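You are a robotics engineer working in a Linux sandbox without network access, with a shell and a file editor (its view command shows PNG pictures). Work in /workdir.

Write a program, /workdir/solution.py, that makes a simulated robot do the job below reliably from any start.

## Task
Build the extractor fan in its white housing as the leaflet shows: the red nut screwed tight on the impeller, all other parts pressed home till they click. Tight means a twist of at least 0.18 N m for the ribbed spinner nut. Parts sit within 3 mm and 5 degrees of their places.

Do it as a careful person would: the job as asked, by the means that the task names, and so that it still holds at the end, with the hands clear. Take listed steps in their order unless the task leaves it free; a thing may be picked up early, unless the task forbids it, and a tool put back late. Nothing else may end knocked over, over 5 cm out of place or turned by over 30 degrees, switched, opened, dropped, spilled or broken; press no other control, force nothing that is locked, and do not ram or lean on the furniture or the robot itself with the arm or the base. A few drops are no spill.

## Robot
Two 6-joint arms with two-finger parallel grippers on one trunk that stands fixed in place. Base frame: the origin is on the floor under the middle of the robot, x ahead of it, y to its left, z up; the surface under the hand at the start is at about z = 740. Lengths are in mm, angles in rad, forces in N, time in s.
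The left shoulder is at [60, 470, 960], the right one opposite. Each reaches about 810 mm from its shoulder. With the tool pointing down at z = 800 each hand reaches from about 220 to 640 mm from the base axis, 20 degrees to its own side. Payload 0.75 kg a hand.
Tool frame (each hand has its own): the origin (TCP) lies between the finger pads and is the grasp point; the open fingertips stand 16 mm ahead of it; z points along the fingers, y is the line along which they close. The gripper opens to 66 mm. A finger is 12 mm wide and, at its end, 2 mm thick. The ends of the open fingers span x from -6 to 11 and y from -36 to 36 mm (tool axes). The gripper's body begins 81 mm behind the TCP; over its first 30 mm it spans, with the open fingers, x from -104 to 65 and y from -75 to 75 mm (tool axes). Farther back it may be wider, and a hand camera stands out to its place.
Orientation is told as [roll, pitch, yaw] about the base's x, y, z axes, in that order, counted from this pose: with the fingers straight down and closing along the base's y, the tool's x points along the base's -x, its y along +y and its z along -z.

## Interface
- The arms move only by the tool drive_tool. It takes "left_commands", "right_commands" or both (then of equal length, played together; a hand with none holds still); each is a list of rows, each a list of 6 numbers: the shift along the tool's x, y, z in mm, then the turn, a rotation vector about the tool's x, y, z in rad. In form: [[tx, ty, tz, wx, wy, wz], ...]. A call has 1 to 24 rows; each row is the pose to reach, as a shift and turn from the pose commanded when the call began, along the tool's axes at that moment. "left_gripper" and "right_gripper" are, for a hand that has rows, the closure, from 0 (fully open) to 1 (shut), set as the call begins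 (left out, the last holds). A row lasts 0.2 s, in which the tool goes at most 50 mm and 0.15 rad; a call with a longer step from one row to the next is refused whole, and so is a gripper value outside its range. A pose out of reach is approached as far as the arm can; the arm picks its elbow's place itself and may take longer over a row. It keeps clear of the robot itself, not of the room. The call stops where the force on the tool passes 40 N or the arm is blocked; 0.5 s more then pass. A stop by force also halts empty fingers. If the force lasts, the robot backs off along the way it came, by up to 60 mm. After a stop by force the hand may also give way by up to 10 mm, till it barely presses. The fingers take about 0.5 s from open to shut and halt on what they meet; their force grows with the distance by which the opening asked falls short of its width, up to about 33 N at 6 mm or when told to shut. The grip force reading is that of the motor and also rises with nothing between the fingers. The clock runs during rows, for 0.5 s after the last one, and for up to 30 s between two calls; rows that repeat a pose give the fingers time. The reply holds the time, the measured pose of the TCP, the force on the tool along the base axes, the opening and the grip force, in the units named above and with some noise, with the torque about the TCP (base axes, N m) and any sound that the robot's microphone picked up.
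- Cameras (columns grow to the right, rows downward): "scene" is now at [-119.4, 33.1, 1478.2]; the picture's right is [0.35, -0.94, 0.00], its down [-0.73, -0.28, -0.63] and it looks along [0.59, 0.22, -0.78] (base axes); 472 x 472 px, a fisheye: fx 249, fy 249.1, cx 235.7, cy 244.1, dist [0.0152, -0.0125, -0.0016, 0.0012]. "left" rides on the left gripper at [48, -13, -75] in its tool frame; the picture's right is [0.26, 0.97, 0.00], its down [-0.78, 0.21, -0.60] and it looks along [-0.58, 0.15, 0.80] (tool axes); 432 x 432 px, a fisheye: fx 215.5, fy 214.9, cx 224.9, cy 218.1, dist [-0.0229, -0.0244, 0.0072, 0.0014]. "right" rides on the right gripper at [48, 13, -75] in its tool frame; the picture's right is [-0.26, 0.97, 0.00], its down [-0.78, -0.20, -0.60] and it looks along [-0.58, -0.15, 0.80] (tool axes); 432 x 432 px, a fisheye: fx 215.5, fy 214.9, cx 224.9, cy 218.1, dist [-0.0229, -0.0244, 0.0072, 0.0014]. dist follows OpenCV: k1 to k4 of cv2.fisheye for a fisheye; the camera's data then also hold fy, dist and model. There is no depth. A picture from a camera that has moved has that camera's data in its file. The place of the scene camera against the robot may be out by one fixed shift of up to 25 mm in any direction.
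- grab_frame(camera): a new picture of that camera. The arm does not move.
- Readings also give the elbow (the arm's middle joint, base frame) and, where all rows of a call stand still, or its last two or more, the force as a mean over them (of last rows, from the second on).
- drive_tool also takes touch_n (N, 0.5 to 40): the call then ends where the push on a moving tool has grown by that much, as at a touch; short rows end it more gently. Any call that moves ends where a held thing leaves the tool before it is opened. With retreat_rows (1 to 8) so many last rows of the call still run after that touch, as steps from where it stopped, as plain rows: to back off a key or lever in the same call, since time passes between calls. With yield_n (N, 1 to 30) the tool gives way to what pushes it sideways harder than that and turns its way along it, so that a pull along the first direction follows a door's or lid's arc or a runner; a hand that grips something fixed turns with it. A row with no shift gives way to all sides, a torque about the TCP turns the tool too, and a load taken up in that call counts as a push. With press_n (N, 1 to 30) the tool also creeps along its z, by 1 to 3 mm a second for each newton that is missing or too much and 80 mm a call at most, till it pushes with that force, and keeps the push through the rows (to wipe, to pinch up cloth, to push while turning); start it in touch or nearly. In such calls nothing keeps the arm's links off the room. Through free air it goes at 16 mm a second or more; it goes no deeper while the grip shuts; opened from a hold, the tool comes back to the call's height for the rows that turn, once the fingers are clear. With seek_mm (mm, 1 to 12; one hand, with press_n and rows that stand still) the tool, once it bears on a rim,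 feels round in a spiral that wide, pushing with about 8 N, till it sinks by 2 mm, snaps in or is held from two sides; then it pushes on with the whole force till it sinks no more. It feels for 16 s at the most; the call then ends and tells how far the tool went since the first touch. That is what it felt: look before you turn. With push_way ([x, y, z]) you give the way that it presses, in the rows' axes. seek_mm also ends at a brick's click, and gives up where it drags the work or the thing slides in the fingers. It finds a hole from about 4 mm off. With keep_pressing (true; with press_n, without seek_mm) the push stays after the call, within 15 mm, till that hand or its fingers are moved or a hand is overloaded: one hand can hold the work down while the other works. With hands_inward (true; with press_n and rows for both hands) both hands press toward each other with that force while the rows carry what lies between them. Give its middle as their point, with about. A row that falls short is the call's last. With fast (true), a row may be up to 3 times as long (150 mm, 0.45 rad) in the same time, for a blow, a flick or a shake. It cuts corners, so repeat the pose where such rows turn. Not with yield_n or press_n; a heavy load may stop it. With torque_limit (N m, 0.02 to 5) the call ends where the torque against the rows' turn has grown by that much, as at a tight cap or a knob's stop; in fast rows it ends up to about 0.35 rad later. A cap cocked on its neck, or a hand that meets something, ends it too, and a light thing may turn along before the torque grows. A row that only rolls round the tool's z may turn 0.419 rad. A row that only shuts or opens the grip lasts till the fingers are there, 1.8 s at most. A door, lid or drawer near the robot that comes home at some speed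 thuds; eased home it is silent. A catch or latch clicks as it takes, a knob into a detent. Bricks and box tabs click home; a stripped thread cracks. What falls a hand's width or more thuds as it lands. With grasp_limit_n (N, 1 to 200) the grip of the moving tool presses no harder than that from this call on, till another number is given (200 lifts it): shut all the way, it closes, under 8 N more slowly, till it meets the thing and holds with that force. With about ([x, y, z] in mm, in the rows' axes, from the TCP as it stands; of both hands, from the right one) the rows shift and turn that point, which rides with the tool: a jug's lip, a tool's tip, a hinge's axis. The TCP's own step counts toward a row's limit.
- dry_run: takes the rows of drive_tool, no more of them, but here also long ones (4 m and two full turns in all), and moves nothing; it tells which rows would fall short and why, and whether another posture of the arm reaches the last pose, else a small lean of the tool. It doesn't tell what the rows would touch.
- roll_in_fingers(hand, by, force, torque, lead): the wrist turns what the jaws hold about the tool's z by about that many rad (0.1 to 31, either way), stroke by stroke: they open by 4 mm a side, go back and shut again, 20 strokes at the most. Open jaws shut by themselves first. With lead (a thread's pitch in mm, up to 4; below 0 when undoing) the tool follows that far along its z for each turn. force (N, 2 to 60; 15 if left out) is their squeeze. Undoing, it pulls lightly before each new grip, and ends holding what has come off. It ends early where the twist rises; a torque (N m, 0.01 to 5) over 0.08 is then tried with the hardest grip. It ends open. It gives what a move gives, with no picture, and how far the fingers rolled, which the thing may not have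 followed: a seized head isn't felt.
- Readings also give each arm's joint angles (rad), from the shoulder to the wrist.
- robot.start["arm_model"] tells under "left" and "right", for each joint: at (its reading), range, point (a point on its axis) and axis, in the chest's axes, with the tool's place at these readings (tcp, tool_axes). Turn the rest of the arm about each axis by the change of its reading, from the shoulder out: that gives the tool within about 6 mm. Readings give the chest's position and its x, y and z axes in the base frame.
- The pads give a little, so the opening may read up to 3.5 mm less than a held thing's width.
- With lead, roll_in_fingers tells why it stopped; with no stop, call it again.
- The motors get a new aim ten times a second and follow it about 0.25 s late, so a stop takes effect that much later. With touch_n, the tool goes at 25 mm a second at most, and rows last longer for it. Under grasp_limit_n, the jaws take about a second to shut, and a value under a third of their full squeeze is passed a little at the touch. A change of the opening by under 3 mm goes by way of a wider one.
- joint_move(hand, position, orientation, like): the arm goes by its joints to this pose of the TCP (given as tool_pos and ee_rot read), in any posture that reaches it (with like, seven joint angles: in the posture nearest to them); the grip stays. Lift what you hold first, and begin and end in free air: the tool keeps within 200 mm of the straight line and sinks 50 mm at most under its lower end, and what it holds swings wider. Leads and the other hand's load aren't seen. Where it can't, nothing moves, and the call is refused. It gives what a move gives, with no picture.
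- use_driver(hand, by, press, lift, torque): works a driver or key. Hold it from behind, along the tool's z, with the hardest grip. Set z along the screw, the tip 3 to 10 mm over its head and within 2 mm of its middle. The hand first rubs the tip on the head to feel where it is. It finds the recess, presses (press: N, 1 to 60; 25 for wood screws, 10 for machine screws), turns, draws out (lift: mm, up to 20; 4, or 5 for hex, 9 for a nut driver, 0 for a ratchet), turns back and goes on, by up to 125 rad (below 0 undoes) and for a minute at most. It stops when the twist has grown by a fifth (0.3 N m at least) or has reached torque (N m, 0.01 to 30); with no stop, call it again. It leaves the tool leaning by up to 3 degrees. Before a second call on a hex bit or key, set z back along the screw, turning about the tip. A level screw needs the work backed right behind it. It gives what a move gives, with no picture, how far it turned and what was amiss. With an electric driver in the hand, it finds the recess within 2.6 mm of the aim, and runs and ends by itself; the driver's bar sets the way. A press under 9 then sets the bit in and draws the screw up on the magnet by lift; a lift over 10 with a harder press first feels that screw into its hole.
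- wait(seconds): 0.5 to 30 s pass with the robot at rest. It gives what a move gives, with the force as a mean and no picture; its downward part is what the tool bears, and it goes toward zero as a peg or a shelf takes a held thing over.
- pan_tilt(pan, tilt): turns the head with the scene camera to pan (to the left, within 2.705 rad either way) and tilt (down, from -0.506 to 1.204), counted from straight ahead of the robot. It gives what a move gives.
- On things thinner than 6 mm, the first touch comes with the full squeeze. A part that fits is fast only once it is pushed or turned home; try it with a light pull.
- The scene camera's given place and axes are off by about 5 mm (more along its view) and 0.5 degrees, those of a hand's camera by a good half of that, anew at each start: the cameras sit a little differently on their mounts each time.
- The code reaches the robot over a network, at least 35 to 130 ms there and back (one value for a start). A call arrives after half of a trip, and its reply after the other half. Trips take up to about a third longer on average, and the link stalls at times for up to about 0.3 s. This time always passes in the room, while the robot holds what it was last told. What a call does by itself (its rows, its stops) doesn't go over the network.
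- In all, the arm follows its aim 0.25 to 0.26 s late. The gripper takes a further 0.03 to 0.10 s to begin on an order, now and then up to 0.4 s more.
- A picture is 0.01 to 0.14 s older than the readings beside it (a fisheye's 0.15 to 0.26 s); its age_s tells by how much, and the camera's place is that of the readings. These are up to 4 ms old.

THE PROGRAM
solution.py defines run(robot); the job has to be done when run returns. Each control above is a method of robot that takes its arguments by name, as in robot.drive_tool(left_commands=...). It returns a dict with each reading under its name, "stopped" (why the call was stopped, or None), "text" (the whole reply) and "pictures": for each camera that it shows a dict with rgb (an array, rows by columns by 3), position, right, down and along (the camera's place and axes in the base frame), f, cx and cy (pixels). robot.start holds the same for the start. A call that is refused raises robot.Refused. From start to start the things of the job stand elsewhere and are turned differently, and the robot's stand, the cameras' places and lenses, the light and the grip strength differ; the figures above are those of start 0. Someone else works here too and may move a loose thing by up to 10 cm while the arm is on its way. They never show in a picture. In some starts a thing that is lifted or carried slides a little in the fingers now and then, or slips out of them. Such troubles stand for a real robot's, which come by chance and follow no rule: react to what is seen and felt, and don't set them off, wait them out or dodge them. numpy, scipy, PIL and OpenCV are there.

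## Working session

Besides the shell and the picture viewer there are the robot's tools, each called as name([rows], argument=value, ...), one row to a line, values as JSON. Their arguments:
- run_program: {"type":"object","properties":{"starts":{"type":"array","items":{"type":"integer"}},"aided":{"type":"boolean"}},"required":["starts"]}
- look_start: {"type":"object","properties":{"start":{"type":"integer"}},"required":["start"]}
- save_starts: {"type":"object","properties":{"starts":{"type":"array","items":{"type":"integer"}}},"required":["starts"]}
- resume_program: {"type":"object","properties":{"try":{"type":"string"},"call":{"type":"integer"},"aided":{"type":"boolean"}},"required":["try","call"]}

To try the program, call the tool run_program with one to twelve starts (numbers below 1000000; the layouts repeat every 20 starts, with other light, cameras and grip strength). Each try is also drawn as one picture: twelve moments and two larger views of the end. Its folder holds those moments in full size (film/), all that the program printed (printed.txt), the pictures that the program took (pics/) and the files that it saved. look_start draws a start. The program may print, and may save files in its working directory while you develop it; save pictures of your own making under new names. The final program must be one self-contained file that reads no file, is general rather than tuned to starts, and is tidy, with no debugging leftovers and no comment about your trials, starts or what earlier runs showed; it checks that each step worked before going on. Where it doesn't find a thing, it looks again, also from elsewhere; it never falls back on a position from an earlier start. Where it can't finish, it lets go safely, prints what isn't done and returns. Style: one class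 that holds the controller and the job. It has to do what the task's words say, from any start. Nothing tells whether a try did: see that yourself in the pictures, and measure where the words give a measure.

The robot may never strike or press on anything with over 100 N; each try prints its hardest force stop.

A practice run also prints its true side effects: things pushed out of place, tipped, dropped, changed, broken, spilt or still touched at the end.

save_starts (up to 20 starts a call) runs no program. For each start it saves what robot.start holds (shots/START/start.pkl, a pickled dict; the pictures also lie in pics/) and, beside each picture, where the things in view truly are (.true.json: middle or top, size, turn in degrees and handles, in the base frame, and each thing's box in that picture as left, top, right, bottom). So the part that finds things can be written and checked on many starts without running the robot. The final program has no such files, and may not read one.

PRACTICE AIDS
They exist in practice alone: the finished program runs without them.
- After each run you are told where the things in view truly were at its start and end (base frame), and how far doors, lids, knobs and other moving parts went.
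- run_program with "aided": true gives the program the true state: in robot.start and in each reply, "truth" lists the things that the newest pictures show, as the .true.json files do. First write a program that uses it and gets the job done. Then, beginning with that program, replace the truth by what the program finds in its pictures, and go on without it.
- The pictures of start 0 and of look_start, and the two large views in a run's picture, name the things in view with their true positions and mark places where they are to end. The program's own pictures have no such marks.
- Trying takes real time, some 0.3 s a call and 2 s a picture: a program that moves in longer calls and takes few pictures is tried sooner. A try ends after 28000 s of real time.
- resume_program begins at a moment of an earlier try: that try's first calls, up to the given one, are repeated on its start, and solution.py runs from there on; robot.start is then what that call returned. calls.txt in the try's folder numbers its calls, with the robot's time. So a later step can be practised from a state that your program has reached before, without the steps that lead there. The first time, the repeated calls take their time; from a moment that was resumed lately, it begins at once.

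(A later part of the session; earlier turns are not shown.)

```bash
cd /workdir && wc -l src/*.py && cat mk.sh && cat dev/hooks.py && cat dev/e13.py && cat src/a_geometry.py src/b_vision.py
```

```text
  193 src/a_geometry.py
  275 src/b_vision.py
  192 src/c_models.py
  217 src/d_control.py
  184 src/e_seeing.py
  222 src/f_handling.py
   75 src/g_job.py
   77 src/h_slats.py
   18 src/i_build.py
 1453 total
#!/bin/bash
# mk.sh experiment [run checkpoint]
cd /workdir; cat src/[a-y]_*.py dev/hooks.py dev/$1.py > solution.py
if [ -n "$2" ]; then f=$(ls runs/$2*/ck_$3.pkl); echo "_RESUME='$(base64 -w0 $f)'" >> solution.py; python3 -c "import pickle;print('$f call',pickle.load(open('$f','rb'))[0])"; else echo "_RESUME=None" >> solution.py; fi
python3 -c "import ast;ast.parse(open('solution.py').read())"

import sys as _sys, pickle as _pickle, traceback as _tb, time as _time, base64 as _b64
np.set_printoptions(precision=2,suppress=True,linewidth=220,legacy='1.25')
_LOG=open('log.txt','w'); _PICS=[]
def _fmt(a):
    if isinstance(a,np.ndarray) and a.shape==(4,4): return 'T'+str(np.round(np.r_[a[:3,3],np.degrees(to_twist(a)[3:])],1))
    if isinstance(a,(float,np.floating)): return '%.2f'%a
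    return str(a).replace('\n','')
def _state(b): return {k:v for k,v in vars(b).items() if k not in('robot','reply')}
def _note(self,*a):
    if a[0]=='picture':
        p=a[1]; p.index=len(_PICS); _PICS.append(p); p.tools={h:self.tool(h) for h in HANDS}; p.places=dict(self.places); p.held={h:(x.part,x.held) for h,x in self.arms.items()}; a=('picture',p.index,p.hand)
    if a[0]=='checkpoint':
        self.call('wait',seconds=.5); _pickle.dump((self.robot.n,_state(self)),open('ck_%s.pkl'%a[1],'wb'))
    _LOG.write('%.1f c%d '%(self.reply['time'],getattr(self.robot,'n',0))+' '.join(_fmt(x) for x in a)+'\n'); _LOG.flush()
FanBuilder.note=_note
class _Count:
    def __init__(s,r): s._r=r; s.n=0; s.start=r.start; s.Refused=r.Refused; s.replies=[]
    def __getattr__(s,k):
        f=getattr(s._r,k)
        def g(**kw):
            r=f(**kw); s.n+=1
            s.replies.append((k,kw,{a:b for a,b in r.items() if a!='pictures'}))
            extra=[l for l in r['text'].split('\n') if not any(l.startswith(w) for w in ('left','right','time','chest','head','taken','stops so','waited'))]
            if extra: _LOG.write('   c%d !! %s\n'%(s.n,' | '.join(extra)[:300]))
            if k=='grab_frame' and r.get('truth'):
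                T=r['truth']['things'] if isinstance(r['truth'],dict) else r['truth']
                now={(t['name'],*t['centre'],t['yaw'],t['tilt']) for t in T}; new=now-getattr(_Count,'seen',set()); _Count.seen=now|getattr(_Count,'seen',set())
                if new and s.n>8: _LOG.write('   truth '+'; '.join('%s %d %d %d y%d t%d'%((t[0].replace('fan ','').replace(' module','').replace('ribbed spinner ','').replace('grille ',''),)+t[1:]) for t in sorted(new))+'\n')
            return r
        return g
def _dump(b):
    pics=[{k:(v.astype(np.uint8) if k=='rgb' else None if k=='classes' else v) for k,v in vars(p).items() if not k.startswith('_')} for p in _PICS]
    _pickle.dump(dict(pics=pics,replies=b.robot.replies,state=_state(b)),open('dump.pkl','wb'))
def run(robot):
    b=FanBuilder(_Count(robot))
    if _RESUME:
        _Count.seen={(t['name'],*t['centre'],t['yaw'],t['tilt']) for t in robot.start.get('truth') or []}
        b.robot.n,st=_pickle.loads(_b64.b64decode(_RESUME)); st.pop("sounds",0); b.__dict__.update(st); b.take_reading(robot.start)
    try: experiment(b)
    except Exception: _LOG.write(' '.join('%s:%d'%(f.name,f.lineno) for f in _tb.extract_tb(_sys.exc_info()[2]))+' Error '+repr(_sys.exc_info()[1])+'\n'); print(_tb.format_exc()[-120:])
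    _LOG.flush(); _dump(b)
def _nut(b,h='right'):
    T={t['name']:t for t in b.robot.grab_frame(camera=h).get('truth') or []}
    g=lambda n:T[n]['yaw'] if n in T else float('nan')
    n,m,i=g('ribbed spinner nut'),g('fan motor'),g('fan impeller')
    return 'n%.0f m%.0f i%.0f D%.0f z%s'%(n,m,i,(n-m+180)%360-180,T.get('ribbed spinner nut',{}).get('foot_top_z',[0])[0])
SKIP=('motor','impeller','nut')
def experiment(b):
    if not _RESUME:
        b.learn_arms()
        b.survey('right',('cover','nut','capacitor','timer','switch')); b.rest('right')
        b.survey('left',('motor','impeller','stand'))
        b.note('checkpoint','survey')
    for name in JOBS:
        if name in b.done or name in SKIP: continue
        (b.fit_nut if name=='nut' else b.fit_slat if name in SLATS else b.fit_part)(name)
        b.done.append(name); b.note('checkpoint',name.split()[0])
"""Builds the extractor fan: motor, impeller, nut, three modules, cover, five slats.

Lengths are in mm, angles in rad unless a name says degrees; poses are 4 x 4 matrices in the base frame.
"""
import re
from contextlib import suppress
from functools import lru_cache
from itertools import product
from types import SimpleNamespace as Record

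import cv2
import numpy as np
from scipy.spatial.transform import Rotation

# ---------------------------------------------------------------- geometry


def rotation(vector):
    return cv2.Rodrigues(np.asarray(vector, float))[0]


def rot_x(angle):
    c, s = np.cos(angle), np.sin(angle)
    return np.array([[1, 0, 0], [0, c, -s], [0, s, c]])


def rot_y(angle):
    c, s = np.cos(angle), np.sin(angle)
    return np.array([[c, 0, s], [0, 1, 0], [-s, 0, c]])


def rot_z(angle):
    c, s = np.cos(angle), np.sin(angle)
    return np.array([[c, -s, 0], [s, c, 0], [0, 0, 1]])


def pose(axes=None, place=(0, 0, 0)):
    T = np.eye(4)
    if axes is not None:
        T[:3, :3] = axes
    T[:3, 3] = place
    return T


def shift(x=0., y=0., z=0.):
    return pose(None, (x, y, z))


def inverse(T):
    return pose(T[:3, :3].T, -T[:3, :3].T @ T[:3, 3])


def apply(T, points):
    return np.asarray(points, float) @ T[:3, :3].T + T[:3, 3]


def from_twist(twist):
    return pose(rotation(twist[3:]), twist[:3])


def to_twist(T):
    return np.r_[T[:3, 3], Rotation.from_matrix(T[:3, :3]).as_rotvec()]


def turned(T, axes, point):
    """Pose T after the rotation `axes` (base frame) about `point`."""
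    return pose(axes, point - axes @ point) @ T


def tipped(T, sway, pitch, height=0.):
    """Pose T with its top tipped toward its -x and its -y end dipped (degrees), about a point at `height` in it."""
    return T @ shift(z=height) @ pose(rot_x(np.radians(pitch)) @ rot_y(-np.radians(sway))) @ shift(z=-height)


def between(A, B, part):
    turn = to_twist(inverse(A) @ B)[3:]
    return pose(A[:3, :3] @ rotation(turn * part), A[:3, 3] + (B[:3, 3] - A[:3, 3]) * part)


def yaw_of(T):
    return np.arctan2(T[1, 0] - T[0, 1], T[0, 0] + T[1, 1])


def tilt_of(T):
    return np.arccos(np.clip(T[2, 2], -1, 1))


def wrap(angle, period=2 * np.pi):
    return (angle + period / 2) % period - period / 2


def norm(vectors):
    return np.linalg.norm(vectors, axis=-1)


def unit(vectors):
    return vectors / np.maximum(norm(vectors), 1e-12)[..., None]


# ---------------------------------------------------------------- the arms

HANDS = ('left', 'right')
OTHER = {'left': 'right', 'right': 'left'}
SIDE = {'left': 1, 'right': -1}
SHOULDER = {'left': np.array([60., 470, 960]), 'right': np.array([60., -470, 960])}
UPPER_ARM, FOREARM, HAND = np.array([59.55, 0, 300]), 300., 199.74
LOWEST = np.array([-3., -1.8, .25, -3., -1.8, -3.])
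HIGHEST = np.array([3., 1.2217, 3.05, 3., 2.19, 3.])
STIFFNESS = np.array([43., 265, 227, 78, 37, 10.4])                  # N m per rad
SAG = np.radians([0, .03, 0, -.2, .1, 0])                            # unread yield per N m of weight
DOWN = np.diag([-1., 1, -1])
FLANGE = rot_y(np.pi / 2)
MOUNT = {'left': pose(rotation([-.5442, -.4187, 1.2644]), [48.2, -12.8, -74.4]),
         'right': pose(rotation([-.4484, -.5826, 1.7598]), [48.2, 12.6, -75.9])}
OPENING = 66.
TIP = np.array([10., 0, 15.5])                                       # lowest corner of a leaning finger


def leaning(heading, lean, sway=0.):
    """Tool axes (degrees): fingers lean toward `heading`, close across it, and sway about it."""
    heading, lean, sway = np.radians([heading, lean, sway])
    return rot_z(heading) @ rot_x(sway) @ rot_y(-lean) @ DOWN


def chain(hand, q):
    """Tool pose, joint axes and points on them, for waist, shoulder, elbow and three wrist angles."""
    waist = rot_z(q[0])
    upper = waist @ rot_y(q[1])
    fore = upper @ rot_y(q[2] - np.pi / 2)
    rolled = fore @ rot_x(q[3])
    bent = rolled @ rot_y(q[4])
    elbow = SHOULDER[hand] + upper @ UPPER_ARM
    wrist = elbow + FOREARM * fore[:, 0]
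    axes = np.array([waist[:, 2], waist[:, 1], waist[:, 1], fore[:, 0], rolled[:, 1], bent[:, 0]])
    points = np.array([SHOULDER[hand]] * 2 + [elbow] + [wrist] * 3)
    return pose(bent @ rot_x(q[5]) @ FLANGE, wrist + HAND * bent[:, 0]), axes, points


def forward(hand, q):
    return chain(hand, q)[0]


def jacobian(hand, q):
    T, axes, points = chain(hand, q)
    return np.vstack([np.cross(axes, T[:3, 3] - points).T, axes.T])


def solve(hand, T, near=None):
    """Joint angles for a tool pose, elbow up, the wrist as `near` has it; out of reach, the elbow is straight."""
    wrist = T[:3, 3] - HAND * T[:3, 2] - SHOULDER[hand]
    upper = norm(UPPER_ARM)
    span = np.clip(norm(wrist), 20, upper + FOREARM - 1e-6)
    rise = np.arctan2(wrist[2], np.hypot(wrist[0], wrist[1]))
    at_shoulder = np.arccos((upper ** 2 + span ** 2 - FOREARM ** 2) / (2 * upper * span))
    at_wrist = np.arccos((FOREARM ** 2 + span ** 2 - upper ** 2) / (2 * FOREARM * span))
    waist = np.arctan2(wrist[1], wrist[0])
    shoulder = np.arctan2(UPPER_ARM[2], UPPER_ARM[0]) - rise - at_shoulder
    M = (rot_z(waist) @ rot_y(at_wrist - rise)).T @ T[:3, :3] @ FLANGE.T
    q = np.array([waist, shoulder, np.pi / 2 - rise + at_wrist - shoulder,
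                  np.arctan2(M[1, 0], -M[2, 0]), np.arccos(np.clip(M[0, 0], -1, 1)), np.arctan2(M[0, 1], M[0, 2])])
    if near is None:
        return q
    options = [near + wrap(option - near) for option in (q, q * [1, 1, 1, 1, -1, 1] + [0, 0, 0, np.pi, 0, np.pi])]
    return min(options, key=lambda option: norm(option - near))


def weight_torque(hand, q):
    """What the arm's own weight puts on each joint, in N m."""
    T, axes, points = chain(hand, q)
    masses = ((1., points[1] + .65 * (points[2] - points[1]), 2), (.9, points[2] + .55 * (points[3] - points[2]), 3),
              (.85, apply(T, [-15, 0, -110]), 6))
    torque = np.zeros(6)
    for mass, centre, joints in masses:
        torque[:joints] += (np.cross(centre - points, [0, 0, -9.81e-3 * mass]) * axes).sum(1)[:joints]
    return torque


def slack(hand, q):
    """Middle and half width of the band in which friction lets a joint's aim lie off its angle."""
    load = weight_torque(hand, q) / STIFFNESS
    return (-load * [0, .56, .5, .6, 0, 0] - [0, .004, 0, 0, 0, 0],
            abs(load) * [0, .56, 0, 0, 0, 0] + [.003, .002, .006, .004, .006, .002])


def heading_of(tool):
    """The way, in degrees, across which the fingers close."""
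    return np.degrees(np.arctan2(-tool[0, 1], tool[1, 1]))


def bearing(hand, place):
    """The way, in degrees, from a shoulder to a place."""
    return np.degrees(np.arctan2(*(place[:3] - SHOULDER[hand])[1::-1]))

# ---------------------------------------------------------------- pictures and outlines


def make_picture(data):
    axes = np.array([data['right'], data['down'], data['along']], float).T
    left, _, right = np.linalg.svd(axes)
    told = pose(left @ right, data['position'])
    return Record(rgb=np.asarray(data['rgb'], np.float32), focal=np.array([data['f'], data.get('fy', data['f'])]),
                  centre=np.array([data['cx'], data['cy']]), dist=np.array(data['dist']), told=told, pose=told,
                  blockers=[], classes=None)


def to_pixels(picture, seen):
    """Fisheye projection of points given in the camera's frame."""
    off_axis = np.maximum(np.hypot(seen[..., 0], seen[..., 1]), 1e-9)
    angle = np.arctan2(off_axis, seen[..., 2])
    radius = angle * np.polyval(np.r_[picture.dist[::-1], 1], angle ** 2)
    return picture.centre + picture.focal * (radius / off_axis)[..., None] * seen[..., :2]


def project(picture, points):
    return to_pixels(picture, apply(inverse(picture.pose), points))


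def rays(picture, pixels):
    flat = (np.asarray(pixels, float) - picture.centre) / picture.focal
    radius = angle = norm(flat)
    for _ in range(8):
        angle = radius / np.polyval(np.r_[picture.dist[::-1], 1], angle ** 2)
    seen = np.concatenate([unit(flat) * np.sin(angle)[..., None], np.cos(angle)[..., None]], -1)
    return seen @ picture.pose[:3, :3].T


def on_level(picture, pixels, height):
    way, eye = rays(picture, pixels), picture.pose[:3, 3]
    return eye + way * ((height - eye[2]) / np.minimum(way[..., 2], -1e-3))[..., None]


def sample(image, pixels):
    pixels = pixels.astype(np.float32)
    return cv2.remap(image, pixels[..., 0], pixels[..., 1], cv2.INTER_LINEAR)


def in_frame(picture, pixels, border=4):
    size = np.array(picture.rgb.shape[1::-1])
    inside = (pixels > border).all(-1) & (pixels < size - 1 - border).all(-1)
    return inside & (norm((pixels - picture.centre) / picture.focal) < 1. - border / picture.focal[0])


def circle(radius, centre=(0, 0), corners=32):
    angles = np.arange(corners) * 2 * np.pi / corners
    return radius * np.c_[np.cos(angles), np.sin(angles)] + centre


def rectangle(half_x, half_y, centre=(0, 0)):
    return np.array([[1., -1], [1, 1], [-1, 1], [-1, -1]]) * [half_x, half_y] + centre


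def solid(*levels):
    """A convex body from stacked (height, polygon) levels, with its faces and edges."""
    corner = np.array([np.c_[polygon, np.full(len(polygon), height)] for height, polygon in levels], float)
    following = np.roll(corner, -1, 1)
    sides = unit(np.cross(following[1:] - corner[:-1], corner[1:] - following[:-1]))
    up = np.tile([0., 0, 1], (1, corner.shape[1], 1))
    normal = np.concatenate([-up, sides, up])
    offset = (normal * np.concatenate([corner[:1], corner[:-1], corner[-1:]])).sum(2)
    face = np.arange(offset.size).reshape(offset.shape)
    return Record(normal=normal.reshape(-1, 3), offset=offset.ravel(), corners=corner.reshape(-1, 3),
                  start=np.concatenate([corner, corner[:-1]]).reshape(-1, 3),
                  end=np.concatenate([following, corner[1:]]).reshape(-1, 3),
                  face_a=np.r_[face[:-1].ravel(), face[1:-1].ravel()],
                  face_b=np.r_[face[1:].ravel(), np.roll(face[1:-1], 1, 1).ravel()])


def prism(polygon, bottom, top):
    return solid((bottom, polygon), (top, polygon))


def turned_body(*profile):
    return solid(*[(height, circle(radius)) for height, radius in profile])


def silhouette(body, eye):
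    """Starts, ends and outward directions of the edges that bound a convex body as seen from `eye`."""
    facing = body.normal @ eye > body.offset
    rim = facing[body.face_a] != facing[body.face_b]
    return body.start[rim], body.end[rim], body.normal[body.face_a[rim]] + body.normal[body.face_b[rim]]


def loop(polygon, height):
    """A level polygon as edges, in the form of `silhouette`."""
    start = np.c_[polygon, np.full(len(polygon), height)]
    end = np.roll(start, -1, 0)
    return start, end, np.cross(end - start, [0, 0, 1])


def hidden(body, eye, points, margin=0.):
    """Which points a convex body, grown by `margin`, hides from `eye`."""
    a = body.normal @ eye - body.offset - margin
    b = points @ body.normal.T - body.offset - margin
    crossing = a / np.where(a == b, 1e-9, a - b)
    enter = np.where((a > 0) & (b <= 0), crossing, 0).max(1)
    leave = np.where((a <= 0) & (b > 0), crossing, 1).min(1)
    return (enter < leave) & ~((a > 0) & (b > 0)).any(1)


def unblocked(picture, points, blockers=()):
    free = np.ones(len(points), bool)
    for body, T, margin in list(picture.blockers) + list(blockers):
        back = inverse(T)
        free &= ~hidden(body, apply(back, picture.pose[:3, 3]), apply(back, points), margin)
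    return free


def edge_points(picture, model, T, blockers=(), spacing=3.):
    """Points along the edges of a model at pose T that the picture should show.

    A model's `edges(eye)` lists (starts, ends, outward directions, colour); the colour is a weighting of red, green
    and blue that falls across the edge going outward, or zero for any change. Its `bodies` hide edges behind them.
    """
    eye = apply(inverse(T), picture.pose[:3, 3])
    found = []
    for start, end, outward, colour in model.edges(eye):
        length = norm(project(picture, apply(T, start)) - project(picture, apply(T, end)))
        run = np.r_[0, np.cumsum(np.minimum(length, 400))]
        at = np.arange(spacing / 2, run[-1], spacing)
        i = np.searchsorted(run, at) - 1
        part = (at - run[i]) / (run[i + 1] - run[i])
        found.append((start[i] + (end - start)[i] * part[:, None], (end - start)[i], outward[i],
                      np.tile(colour, (len(i), 1))))
    points, along, outward, colour = (np.concatenate(column) for column in zip(*found))
    pixels = project(picture, apply(T, points))
    own = [(body, T, -.3) for body in model.bodies]
    keep = in_frame(picture, pixels) & unblocked(picture, apply(T, points), own + list(blockers))
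    points, pixels = points[keep], pixels[keep]
    tangent = unit(project(picture, apply(T, points + .01 * unit(along[keep]))) - pixels)
    normal = tangent[:, ::-1] * [1, -1]
    away = project(picture, apply(T, points + .01 * unit(outward[keep]))) - pixels
    normal *= np.sign((normal * away).sum(1))[:, None]
    return Record(points=points, pixels=pixels, normal=normal, colour=colour[keep].astype(np.float32))


def match_edges(picture, edges, reach):
    """Looks across each edge point for the best step; adds where it lies and how much it counts."""
    steps = np.arange(-reach - 1, reach + 1.01, .5)
    line = edges.pixels[:, None] + steps[None, :, None] * edges.normal[:, None]
    aside = (edges.normal[:, ::-1] * [1, -1])[:, None]
    profile = sum(sample(picture.rgb, line + k * aside) for k in (-1, 0, 1)) / 3
    change, steps = profile[:, :-2] - profile[:, 2:], steps[1:-1]
    fall = np.where(edges.colour.any(1)[:, None], (change * edges.colour[:, None]).sum(2), norm(change) / 1.7)
    best = np.argmax((fall * np.exp(-.5 * (steps / reach) ** 2))[:, 1:-1], 1) + 1
    before, peak, after = (fall[np.arange(len(fall)), best + k] for k in (-1, 0, 1))
    offset = steps[best] + .5 * np.clip(.5 * (before - after) / np.minimum(before - 2 * peak + after, -1e-6), -1, 1)
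    edges.found = edges.pixels + offset[:, None] * edges.normal
    edges.weight = np.clip(peak / 20, 0, 1) * (peak > 4) * (peak >= np.maximum(before, after))
    return edges


def edge_error(picture, edges, T):
    return ((edges.found - project(picture, apply(T, edges.points))) * edges.normal).sum(1)


def fit(pictures, model, T, spread, reaches=(6, 4, 2.5, 2), blockers=(), prior=None):
    """Refines a model's pose on its edges in one or more pictures.

    `spread` is how far the pose may stray from `prior` along and about the model's own axes. Returns the pose, the
    information that the pictures hold on it, and the share and number of edge points that agree.
    """
    prior = T if prior is None else prior
    hold = np.diag(1 / np.maximum(spread, 1e-6) ** 2)
    nudges = [from_twist(twist) for twist in np.eye(6) * 1e-4]
    result = Record(pose=T, information=np.zeros((6, 6)), share=0., count=0)
    for reach in reaches:
        views = [(picture, edge_points(picture, model, T, blockers)) for picture in pictures]
        views = [(picture, match_edges(picture, edges, reach)) for picture, edges in views if len(edges.points)]
        if not views:
            return result
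        weight = np.concatenate([edges.weight for _, edges in views])
        for _ in range(3):
            error, *nudged = (np.concatenate([edge_error(picture, edges, T @ nudge) for picture, edges in views])
                              for nudge in [np.eye(4)] + nudges)
            slope = (error - np.array(nudged)).T / 1e-4
            trust = weight / (1 + (error / (reach / 4)) ** 2)
            information = slope.T @ (slope * trust[:, None])
            pull = slope.T @ (trust * error) - hold @ to_twist(inverse(prior) @ T)
            T = T @ from_twist(np.linalg.solve(information + hold, pull))
    agree = (abs(error) < 1.2) & (weight > 0)
    return Record(pose=T, information=information, share=agree.mean(), count=agree.sum())


def slide_into_place(picture, model, T, reach, turns=(0,), scales=(1,), blockers=()):
    """Where the model's outline best fits the picture when slid, turned and scaled: its edge points and pixels."""
    edges = edge_points(picture, model, T, blockers, spacing=4)
    if len(edges.points) < 10:
        return edges, None
    blur = cv2.GaussianBlur(picture.rgb, (0, 0), 2.)
    across, down = cv2.Sobel(blur, -1, 1, 0) / 8, cv2.Sobel(blur, -1, 0, 1) / 8
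    steps = np.arange(-reach, reach + 1, 2)
    slides = np.stack(np.meshgrid(steps, steps), -1).reshape(-1, 2)
    middle, best, best_score = edges.pixels.mean(0), None, -np.inf
    for turn in turns:
        for scale in scales:
            pixels = (edges.pixels - middle) @ rot_z(turn)[:2, :2].T * scale + middle
            tried = pixels[:, None] + slides
            rise = sum((sample(slope, tried) * edges.colour[:, None]).sum(2) * edges.normal[:, k:k + 1]
                       for k, slope in enumerate((across, down)))
            score = np.clip(-rise, -4, 10).sum(0)
            if score.max() > best_score:
                best, best_score = pixels + slides[score.argmax()], score.max()
    return edges, best


def pose_from_pixels(picture, points, pixels, T, spread):
    """The pose near T that puts model points on these pixels."""
    prior, hold = T, np.diag(1 / np.maximum(spread, 1e-6) ** 2)
    for _ in range(5):
        now = project(picture, apply(T, points))
        slope = np.stack([(project(picture, apply(T @ from_twist(twist), points)) - now).ravel() / 1e-4
                          for twist in np.eye(6) * 1e-4], 1)
        pull = slope.T @ (pixels - now).ravel() - hold @ to_twist(inverse(prior) @ T)
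        T = T @ from_twist(np.linalg.solve(slope.T @ slope + hold, pull))
    return T


def ramp(values, start, end):
    return np.clip((values - start) / (end - start), 0, 1)


def colour_classes(picture, table_height):
    """How much each pixel looks like each kind of surface, judged against the table's own colour; NaN if unseen."""
    rows, columns = picture.rgb.shape[:2]
    pixels = np.stack(np.meshgrid(np.arange(0, columns, 3), np.arange(0, rows, 3)), -1).reshape(-1, 2)
    places = on_level(picture, pixels, table_height + 10)
    seen = in_frame(picture, pixels) & (rays(picture, pixels)[:, 2] < -.1) & unblocked(picture, places)
    tone = np.log(cv2.GaussianBlur(picture.rgb, (0, 0), .7) + 6)
    table = tone[pixels[:, 1], pixels[:, 0]][seen & (norm(places[:, :2] - [550, 0]) < 520)]
    blueness = table[:, 2] - table[:, 0]
    tone = tone - np.median(table[blueness > np.percentile(blueness, 85) - .12], 0)
    warm, green, light = tone @ np.float32([1, 0, -1]), tone @ np.float32([-1, 2, -1]), tone.mean(2)
    plain = ramp(abs(green), .35, .2)
    neutral = ramp(warm, .1, .22) * ramp(warm, .7, .5) * plain
    classes = {'table': ramp(warm, .22, .1) * plain * ramp(light, -1.1, -.8), 'dark': ramp(light, -.45, -.9) * plain,
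               'grey': neutral * ramp(light, -1.1, -.8), 'white': neutral * ramp(light, .1, .3),
               'warm': ramp(warm, .45, .75) * ramp(green, -.45, -.25), 'green': ramp(green, .25, .7),
               'red': ramp(warm, .45, .75) * ramp(green, -.25, -.5)}
    seen = np.kron(seen.reshape(-1, len(range(0, columns, 3))), np.ones((3, 3)))[:rows, :columns]
    return {name: np.where(seen, image, np.nan).astype(np.float32) for name, image in classes.items()}


def likeness(picture, marks, places, axes):
    """For each place, how well the picture shows the colours of a model's marks there; NaN where it can't tell."""
    score = np.ones(len(places))
    for name, points in marks:
        pixels = project(picture, places[:, None] + points @ axes.T).astype(np.float32)
        values = cv2.remap(picture.classes[name], pixels[..., 0], pixels[..., 1], cv2.INTER_NEAREST,
                           borderValue=np.nan)
        known = np.isfinite(values).sum(1)
        score *= np.where(known > .4 * len(points), np.nansum(values, 1) / np.maximum(known, 1), np.nan)
    return score


def search(pictures, model, places, yaws, count=3):
    """The likeliest upright poses of a model among these places and yaws, each with its score."""
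    scores = np.array([[likeness(picture, model.marks, places, rot_z(yaw)) for picture in pictures] for yaw in yaws])
    scores = np.nansum(scores, 1) / np.maximum(np.isfinite(scores).sum(1), 1)
    found = []
    for _ in range(count):
        turn, at = np.unravel_index(scores.argmax(), scores.shape)
        near = norm(places - places[at]) < 12
        weight = ramp(scores[turn], .85 * scores[turn, at], scores[turn, at] + 1e-6) * near + 1e-9 * near
        found.append((scores[turn, at], pose(rot_z(yaws[turn]), weight @ places / weight.sum())))
        scores[:, norm(places - places[at]) < 25] = 0
    return found
```

```bash
cd /workdir && cat src/c_models.py src/d_control.py
```

```text
# ---------------------------------------------------------------- the things

TABLE = 740.
PLATE = 65.                                                          # top of the housing above the table
ANY, BRIGHT, DARK = np.zeros(3), np.full(3, 1 / 3), np.full(3, -1 / 3)
WHITE_ON_BLUE, DARK_ON_WHITE, WARM = np.array([1, 0, -.3]), np.array([0, 0, -1.]), np.array([.8, 0, -.8])
RED, GREEN = np.array([.8, -.4, -.4]), np.array([-.5, 1, -.5])
NOTCHES = np.arange(-2, 3) * 28.                                     # where the slats stand in their stand
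SLOTS = np.arange(2, -3, -1) * 19.                                   # and where in the cover
SLATS = tuple(f'{order} slat' for order in ('first', 'second', 'third', 'fourth', 'fifth'))


def finger_bodies(width):
    shape = ((-90, -26, 24, 0, 28), (-45, -30, 30, 0, 27), (16.5, -3, 10, 0, 2.5))
    return [solid(*[(z, rectangle((x1 - x0) / 2, (y1 - y0) / 2, ((x0 + x1) / 2, side * (width + y0 + y1) / 2)))
                    for z, x0, x1, y0, y1 in shape]) for side in (1, -1)]


HAND_BODIES = [prism(rectangle(28, 76), -135, -78), prism(rectangle(22, 38, (44, 0)), -100, -71),
               prism(rectangle(40, 36, (-65, 0)), -135, -81), prism(rectangle(32, 40), -240, -135)]


def skin(bodies, spacing=10.):
    """Points along the edges of some bodies."""
    return np.unique(np.concatenate([np.linspace(start, end, int(norm(end - start) / spacing) + 2)
                                     for body in bodies for start, end in zip(body.start, body.end)]).round(1), axis=0)


@lru_cache(None)
def hand_skin(width):
    return np.concatenate([skin(finger_bodies(width), 5.), skin(HAND_BODIES)])


def distance(body, T, points):
    """The least distance from points to a convex body at pose T; a little short beside its edges."""
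    local = apply(inverse(T), points)
    low, high = body.corners.min(0), body.corners.max(0)
    boxed = np.maximum(low - local, local - high).max(1)
    near = boxed < max(boxed.min(), 0) + 25
    return np.maximum((local[near] @ body.normal.T - body.offset).max(1), boxed[near]).min()


def clearance(points, obstacles):
    """How far points stay from the obstacles and the table, to which they may come a little nearer."""
    return min([points[:, 2].min() - TABLE + 6] + [distance(body, T, points) for body, T in obstacles])


def ring(radius, height, corners=10):
    return np.c_[circle(radius, corners=corners), np.full(corners, height)]


def grid(xs, ys, height):
    return np.array([[x, y, height] for x in xs for y in ys], float)


def frame(half_x, half_y, height):
    """Corners and middles of the sides of a level rectangle."""
    return np.delete(grid((-half_x, 0, half_x), (-half_y, 0, half_y), height), 4, 0)


def turns(count, period):
    return [pose(rot_z(period * k / count)) for k in range(count)]


def plain_model(body, colour, marks, period):
    """A part that is one convex body of one colour; `period` is the turn after which it looks the same, 0 if round."""
    return Record(edges=lambda eye: [(*silhouette(body, eye), colour)], bodies=[body], hull=body, marks=marks,
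                  period=period, starts=turns(6, period) if period else [np.eye(4)])


def housing_model():
    sockets = [prism(circle(12.2, (0, 72.2)), 0, 6.7), prism(rectangle(23.45, 11.4, (0, -72.2)), 0, 6.7),
               prism(rectangle(12.3, 17.35, (-72.1, 0)), 0, 6.9)]
    plate = prism(rectangle(93.1, 93.1), -2.8, 0)

    def edges(eye):
        return ([(*silhouette(socket, eye), DARK_ON_WHITE) for socket in sockets]
                + [(*silhouette(plate, eye), WHITE_ON_BLUE), (*loop(circle(50.4, corners=72), 0), DARK)])
    posts = [prism(rectangle(8, 8, centre), 0, 13) for centre in rectangle(82, 82)]
    return Record(edges=edges, bodies=sockets, hull=prism(rectangle(93.1, 93.1), -PLATE, 0), posts=posts)


def motor_model():
    can = turned_body((0, 21), (29, 21), (30, 20))
    boss = turned_body((30, 9), (36.3, 9), (37, 8.3))
    shaft = turned_body((37, 4), (71, 4), (72, 3))

    def edges(eye):
        band = [(*loop(circle(21.1), height)[:2], np.tile([0, 0, way], (32, 1)), DARK_ON_WHITE)
                for height, way in ((14.9, -1), (22.7, 1))]
        return band + [(*silhouette(can, eye), ANY), (*silhouette(boss, eye), DARK), (*silhouette(shaft, eye), ANY)]
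    return Record(edges=edges, bodies=[can, boss, shaft], hull=turned_body((0, 21), (30, 21), (72, 4)), period=0,
                  starts=[np.eye(4)],
                  marks=[('grey', ring(15, 30)), ('dark', ring(7, 34)), ('table', ring(38, 20))])


def impeller_model():
    hub, neck = turned_body((0, 18), (15.5, 18)), turned_body((15.5, 13.6), (25.3, 13.6), (26, 12.9))
    strip = rectangle(14.7, .5, (32.8, 0))
    blades = [solid(*[(height, strip @ rot_z(angle + lag)[:2, :2].T) for height, lag in ((2.8, -.63), (15.6, 0))])
              for angle in np.arange(7) * 2 * np.pi / 7]

    def edges(eye):
        return ([(*silhouette(body, eye), ANY) for body in blades + [neck]]
                + [(*loop(circle(17.8), 15.3), ANY), (*loop(circle(4.3), 26), DARK)])
    return Record(edges=edges, bodies=blades + [hub, neck], hull=turned_body((0, 48), (16, 48), (26, 14)),
                  period=2 * np.pi / 7, starts=turns(4, 2 * np.pi / 7),
                  marks=[('grey', ring(10, 26)), ('grey', ring(32, 9, 16)), ('table', ring(58, 8))])


def cover_model():
    shell = prism(rectangle(93.1, 93.1), 0, 42)
    teeth = [prism(rectangle(6.5, 3.8, (x, y)), 28, 42) for x in SLOTS[1:] + 9.5 for y in (-60.5, 60.5)]

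    def edges(eye):
        start, end, outward = loop(rectangle(56.7, 56.8), 42)
        near = ((start - eye) * outward).sum(1) < 0
        gaps = [loop(rectangle(3, 3.3, (x, y)), 42) for x in SLOTS for y in (-60.5, 60.5)]
        return [(*silhouette(shell, eye), WHITE_ON_BLUE), (start[near], end[near], -outward[near], BRIGHT),
                (*(np.concatenate([gap[k][::2] for gap in gaps]) for k in range(3)), DARK)]
    return Record(edges=edges, bodies=[], hull=shell, period=np.pi, teeth=teeth, starts=turns(2, np.pi),
                  marks=[('white', np.r_[frame(66, 70, 42), frame(84, 84, 42)]), ('table', frame(116, 116, 30)),
                         ('table', frame(20, 20, 42))])


def slat_model():
    body = solid(*[(height, rectangle(2.5 - bevel, 63.5 - bevel)) for height, bevel in ((0, 1), (1, 0), (19, 0), (20, 1))])

    def edges(eye):
        outline = silhouette(body, eye)
        ends = [column[abs(outline[0] - outline[1])[:, 1] < 2] for column in outline]
        return [(*outline, ANY), (*ends, ANY), (*ends, ANY)]
    return Record(edges=edges, bodies=[body], hull=prism(rectangle(2.5, 63.5), 0, 20), period=np.pi)


@lru_cache(None)
def stand_model(notches):
    """The stand with slats in the given notches."""
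    base = prism(rectangle(70, 50), 0, 10)
    cuts = np.r_[-70, (NOTCHES[:, None] + [-3.3, 3.3]).ravel(), 70].reshape(-1, 2)
    blocks = [prism(rectangle((end - start) / 2, 5, ((start + end) / 2, y)), 10, 17)
              for start, end in cuts for y in (-45, 45)]
    slats = [prism(rectangle(2.5, 63.5, (NOTCHES[k], 0)), 10, 29.5) for k in notches]

    def edges(eye):
        return ([(*silhouette(base, eye), WARM)] + [(*silhouette(block, eye), ANY) for block in blocks]
                + [(*loop(rectangle(2.4, 63.4, (NOTCHES[k], 0)), 29.5), BRIGHT) for k in notches])
    return Record(edges=edges, bodies=slats + blocks, hull=prism(rectangle(70, 64), 0, 30), period=np.pi,
                  starts=[shift(x) for x in (0, -28, -14, 14, 28)],
                  marks=[('warm', grid((-66, -42, -14, 14, 42, 66), (-42, 0, 42), 12)),
                         ('table', np.r_[grid((-84, 84), (-40, 0, 40), 12), grid((-42, -14, 14, 42), (-66, 66), 12)])])


HOUSING = housing_model()
MODELS = {
    'motor': motor_model(),
    'impeller': impeller_model(),
    'nut': plain_model(turned_body((0, 13.3), (10, 13.3), (16, 7.6)), RED,
                       [('red', ring(8, 11)), ('table', ring(26, 9))], 0),
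    'capacitor': plain_model(turned_body((0, 9), (23.7, 9), (25, 8)), WARM,
                             [('warm', np.r_[ring(4, 4, 4), ring(4, 11, 4)]), ('table', ring(24, 13))], 0),
    'timer': plain_model(prism(rectangle(20, 8), 0, 24), GREEN,
                         [('green', grid((-16, -9, 9, 16), (-4, 4), 20)), ('table', frame(32, 20, 15))], np.pi),
    'switch': plain_model(prism(rectangle(9, 14), 0, 23), DARK,
                          [('dark', grid((-5, 5), (-10, 0, 10), 12)), ('table', frame(21, 26, 12))], np.pi),
    'cover': cover_model(),
    'stand': stand_model((0, 1, 2, 3, 4)),
    **dict.fromkeys(SLATS, slat_model())}


def job(hand, across, corner, leans, seat, hover, rim, limit):
    """How a part is handled.

    It is `across` wide between the jaws, which take it at one of `leans` with the fingers' lowest corner at `corner`
    (ahead, left, above its foot). It is measured `hover` above its `seat` on the housing, first meets that `rim` above
    it, and is pushed with up to `limit` N while held.
    """
    return Record(hand=hand, across=across, corner=np.array(corner, float), leans=leans, seat=seat, hover=hover,
                  rim=rim, limit=limit, play=16 if across > 6 else 10)


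JOBS = {
    'motor': job('left', 8, (3, 0, 48), (42, 46), (0, 0, -55), 62, 13, 13),
    'impeller': job('left', 27.2, (3, 0, 18), (42, 46), (0, 0, -17), 50, 35, 5),
    'nut': job('right', 26.6, (3, 0, 2.5), (50,), (0, 0, 9), 22, 8, 0),
    'capacitor': job('left', 18, (3, 0, 12), (42, 35, 48, 54), (0, 72.2, 0), 20, 7, 13),
    'timer': job('right', 16, (3, 0, 12), (42, 35, 46, 30, 50, 25, 54, 58, 62), (0, -72.2, 0), 20, 7, 13),
    'switch': job('right', 28, (2, 0, 11.5), (42, 35, 46, 30, 50, 25, 54, 58, 62), (-72.1, 0, 0), 20, 7, 13),
    'cover': job('right', 36.4, (3, -74.9, 30), (40, 35, 45, 30, 25, 50, 55), (0, 0, 0), 30, 13, 8),
    **{name: job('left', 5, (0, 0, 10), (58, 52, 46, 38, 30, 22), (x, 0, 29), 26, 13, 4)
       for name, x in zip(SLATS, SLOTS)}}


class Setback(Exception):
    """A step went wrong in a way that a fresh attempt may mend."""


class FanBuilder:
    """Calibrates and drives the two soft arms, finds the parts and puts the fan together."""

    def __init__(self, robot):
        self.robot = robot
        self.catches = 0
        self.stop = ''
        self.arms = {hand: Record(offset=np.zeros(6), mount=MOUNT[hand], trim=np.zeros((2, 6)), q=None, aim=None,
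                                  part=None, held=None, gripped=0., unsure=True) for hand in HANDS}
        self.housing = shift(575, 0, TABLE + PLATE)
        self.sightings = []
        self.places = {}
        self.stock = (0, 1, 2, 3, 4)
        self.done = []
        self.take_reading(robot.start)
        for arm in self.arms.values():
            arm.aim = arm.q.copy()

    # ------------------------------------------------------------ readings and true poses

    def call(self, control, **arguments):
        """Uses one of the robot's controls, and notes where the arms are and how many catches were heard to take."""
        reply = getattr(self.robot, control)(**arguments)
        for line in reply['text'].splitlines():
            if line.startswith('heard'):
                self.catches += len(re.findall('snap|click', line)) - line.count('pop')
        if control != 'grab_frame':
            self.take_reading(reply)
        return reply

    def take_reading(self, reply):
        self.reply = reply
        for hand, arm in self.arms.items():
            axes = Rotation.from_euler('xyz', reply[hand + '_ee_rot']).as_matrix() @ DOWN
            coarse = np.delete(reply[hand + '_joint angles'], 2) * [-SIDE[hand], 1, 1, -SIDE[hand], 1, -SIDE[hand]]
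            arm.q = solve(hand, pose(axes, reply[hand + '_tool_pos']), coarse)
            arm.width = reply[hand + '_grip_width']

    def true_angles(self, hand, q, offset=None):
        return q + (self.arms[hand].offset if offset is None else offset) + SAG * weight_torque(hand, q)

    def tool(self, hand):
        """Where the tool truly is."""
        return forward(hand, self.true_angles(hand, self.arms[hand].q))

    def motor_angles(self, hand, T, near=None):
        """The readings at which the tool truly has pose T."""
        true = solve(hand, T, near)
        return true - self.arms[hand].offset - SAG * weight_torque(hand, true)

    def reachable(self, hand, T, bend=.25, elbow=.45):
        """Whether a pose lies well within the joints' ranges, with elbow and wrist far enough from straight."""
        q, spare = self.motor_angles(hand, T), np.array([.07, .015, .07, .07, .07, .07])
        return bool((q > LOWEST + spare).all() and (q < HIGHEST - spare).all()
                    and q[2] > elbow and q[4] > bend and abs(q[3]) < 2.4)

    def obstacles(self, ignore=()):
        """The convex bodies on the table, each with its pose."""
        found = [(MODELS[name].hull, T) for name, T in self.places.items() if name not in ignore]
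        if 'housing' not in ignore:
            found += [(body, self.housing) for body in [HOUSING.hull] + HOUSING.posts + HOUSING.bodies]
        return found

    def hand_bodies(self, hand):
        tool = self.tool(hand)
        return [(body, tool) for body in finger_bodies(self.arms[hand].width) + HAND_BODIES]

    def room(self, T, width, obstacles):
        """How far a hand at pose T stays from the table and from the obstacles."""
        return clearance(apply(T, hand_skin(round(width))), obstacles)

    # ------------------------------------------------------------ moving

    def send(self, hand, aims, width=None, **options):
        """Plays a list of joint aims, one a row, splitting steps that are too long. Tells whether all were played."""
        arm = self.arms[hand]
        path, waiting = [arm.aim], [np.clip(aim, LOWEST, HIGHEST) for aim in aims[::-1]]
        while waiting:
            step = to_twist(inverse(forward(hand, path[-1])) @ forward(hand, waiting[-1]))
            if norm(step[:3]) > 47 or norm(step[3:]) > .14:
                waiting.append((path[-1] + waiting[-1]) / 2)
            else:
                path.append(waiting.pop())
        if width is not None:
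            options[hand + '_gripper'] = float(np.clip(1 - width / OPENING, 0, 1))
        for first in range(1, len(path), 24):
            back, part = inverse(forward(hand, arm.aim)), path[first:first + 24]
            options[hand + '_commands'] = [to_twist(back @ forward(hand, aim)).tolist() for aim in part]
            stopped = self.stop = self.call('drive_tool', **options)['stopped'] or ''
            arm.aim = arm.q.copy() if stopped else part[-1]
            arm.unsure |= bool(stopped)
            if arm.part and width is None and arm.width < arm.gripped / 2:
                name, arm.part = arm.part, None
                raise Setback(f'the {name} slipped out of the fingers')
            if stopped:
                return False
        return True

    def reset_aim(self, hand):
        """Gives the present aim again in absolute terms, since rows only ever add to it."""
        arm = self.arms[hand]
        T = forward(hand, arm.aim)
        with suppress(self.robot.Refused):
            self.call('joint_move', hand=hand, position=T[:3, 3].tolist(),
                      orientation=Rotation.from_matrix(T[:3, :3] @ DOWN).as_euler('xyz').tolist())
            arm.unsure = False

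    def follow(self, hand, path, width=None, force=None, rest=1, **options):
        """Takes the joints along a path, leading each by what its friction needs.

        With `force` the hand also bears down by so many N on what it touches.
        """
        arm = self.arms[hand]
        start, last, aims = arm.q, arm.q, []
        for q in path:
            way = np.sign(q - last) * (abs(q - last) > 2e-4)
            middle, half = slack(hand, q)
            aims.append(q + middle + arm.trim[0] + way * (half + arm.trim[1]))
            if force:
                aims[-1] -= 1e-3 * force * jacobian(hand, q)[2] / STIFFNESS
            last = np.where(way != 0, q, last)
        done = self.send(hand, aims + aims[-1:] * rest, width, **options)
        if done and force is None:
            miss = np.clip(last - arm.q, -.01, .01) * abs(way) + .003 * way * (abs(arm.q - start) < 3e-4)
            arm.trim = np.clip(arm.trim + .12 * miss * [np.ones(6), way], -.012, .012)
        return done

    def move(self, hand, goal, speed=20., **options):
        """Straight to a true pose, at `speed` mm a row."""
        start, q = self.tool(hand), self.arms[hand].q
        gap = to_twist(inverse(start) @ goal)
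        rows = int(max(norm(gap[:3]) / speed, norm(gap[3:]) / (speed * .004))) + 1
        path = []
        for k in range(rows):
            q = self.motor_angles(hand, between(start, goal, (k + 1) / rows), q)
            path.append(q)
        return self.follow(hand, path, **options)

    def correction(self, hand, goal, point, within):
        """How far `point` (tool frame) is from where the goal has it, and a change of few joints that mends it."""
        now = self.tool(hand)
        miss = np.r_[apply(goal, point) - apply(now, point), to_twist(goal @ inverse(now))[3:]] / within
        slope = jacobian(hand, self.arms[hand].q)
        slope[:3] += np.cross(slope[3:].T, now[:3, :3] @ point).T
        slope /= within[:, None]
        free = np.ones(6, bool)
        for _ in range(6):
            change = np.zeros(6)
            change[free] = np.linalg.solve(slope[:, free].T @ slope[:, free] + 300 * np.eye(free.sum()),
                                           slope[:, free].T @ miss)
            effect = np.where(free, abs(change) * norm(slope.T), np.inf)
            if effect.min() > .5 or free.sum() == 1:
                break
            free[effect.argmin()] = False
        return miss, change * free

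    def settle(self, hand, goal, across=.6, along=1.5, turn=.012, point=TIP, tries=8):
        """Creeps till `point` (tool frame) is where the goal has it, within so much across and along the vertical."""
        within = np.array([across, across, along, turn, turn, turn])
        for left in range(tries, -1, -1):
            miss, change = self.correction(hand, goal, point, within)
            if abs(miss).max() < 1 or not left or not self.follow(hand, [self.arms[hand].q + change]):
                break
        self.note('settled', hand, tries - left, miss * within * [1, 1, 1, 57, 57, 57])
        return abs(miss).max() < 1

    def way(self, hand, start, goal, speed):
        """A path by the joints between two true poses, never lower than the straight way."""
        first, last = self.motor_angles(hand, start, self.arms[hand].q), self.motor_angles(hand, goal)
        gap = to_twist(inverse(start) @ goal)
        rows = int(max(norm(gap[:3]) / speed, max(norm(gap[3:]), abs(last - first).max()) / (speed * .0035))) + 1
        path = []
        for part in np.linspace(0, 1, rows + 1):
            q = first + (last - first) * part
            T = forward(hand, self.true_angles(hand, q))
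            sunk = start[2, 3] + (goal[2, 3] - start[2, 3]) * part - T[2, 3]
            path.append(self.motor_angles(hand, shift(z=sunk) @ T, q) if sunk > .5 else q)
        return path

    def go(self, hand, goal, width=None, speed=35.):
        """Up, across and down to a true pose, as low as keeps the hand and its load clear of everything."""
        arm, start = self.arms[hand], self.tool(hand)
        points = hand_skin(round(max(arm.width, width or 0)))
        if arm.part:
            points = np.r_[points, apply(arm.held, skin([MODELS[arm.part].hull]))]
        if not self.arms[OTHER[hand]].part and any(distance(body, T, apply(shift(z=z) @ goal, points)) < 16
                                                   for body, T in self.hand_bodies(OTHER[hand]) for z in (-20, 0, 20)):
            self.rest(OTHER[hand])
        obstacles = self.obstacles() + self.hand_bodies(OTHER[hand])
        options = []
        for level in max(start[2, 3], goal[2, 3]) + np.r_[-abs((goal - start)[2, 3]):160:15]:
            ends = [shift(z=max(level - T[2, 3], 0)) @ T for T in (start, goal)]
            options.append((min(clearance(apply(forward(hand, self.true_angles(hand, q)), points), obstacles)
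                                for q in self.way(hand, *ends, 25.)), ends))
            if options[-1][0] > 14:
                break
        room, ends = max(options, key=lambda option: option[0] - .02 * option[1][0][2, 3])
        self.note('go', hand, room, ends[1][2, 3] - goal[2, 3], goal)
        free = ends[0][2, 3] == start[2, 3] or self.move(hand, ends[0], rest=0)
        free = free and self.follow(hand, self.way(hand, self.tool(hand), ends[1], speed), width)
        if free and arm.unsure:
            self.reset_aim(hand)
        if not (free and (ends[1][2, 3] == goal[2, 3] or self.move(hand, goal))):
            raise Setback(f'the {hand} arm was stopped on its way')

    def set_jaws(self, hand, width, rows=3, **options):
        return self.send(hand, [self.arms[hand].aim] * rows, width, **options)

    def bear(self, hand, force=0., **options):
        """Stays in place and bears down with `force`; with none, all load is off the hand."""
        return self.follow(hand, [self.arms[hand].q], force=force, **options)
```

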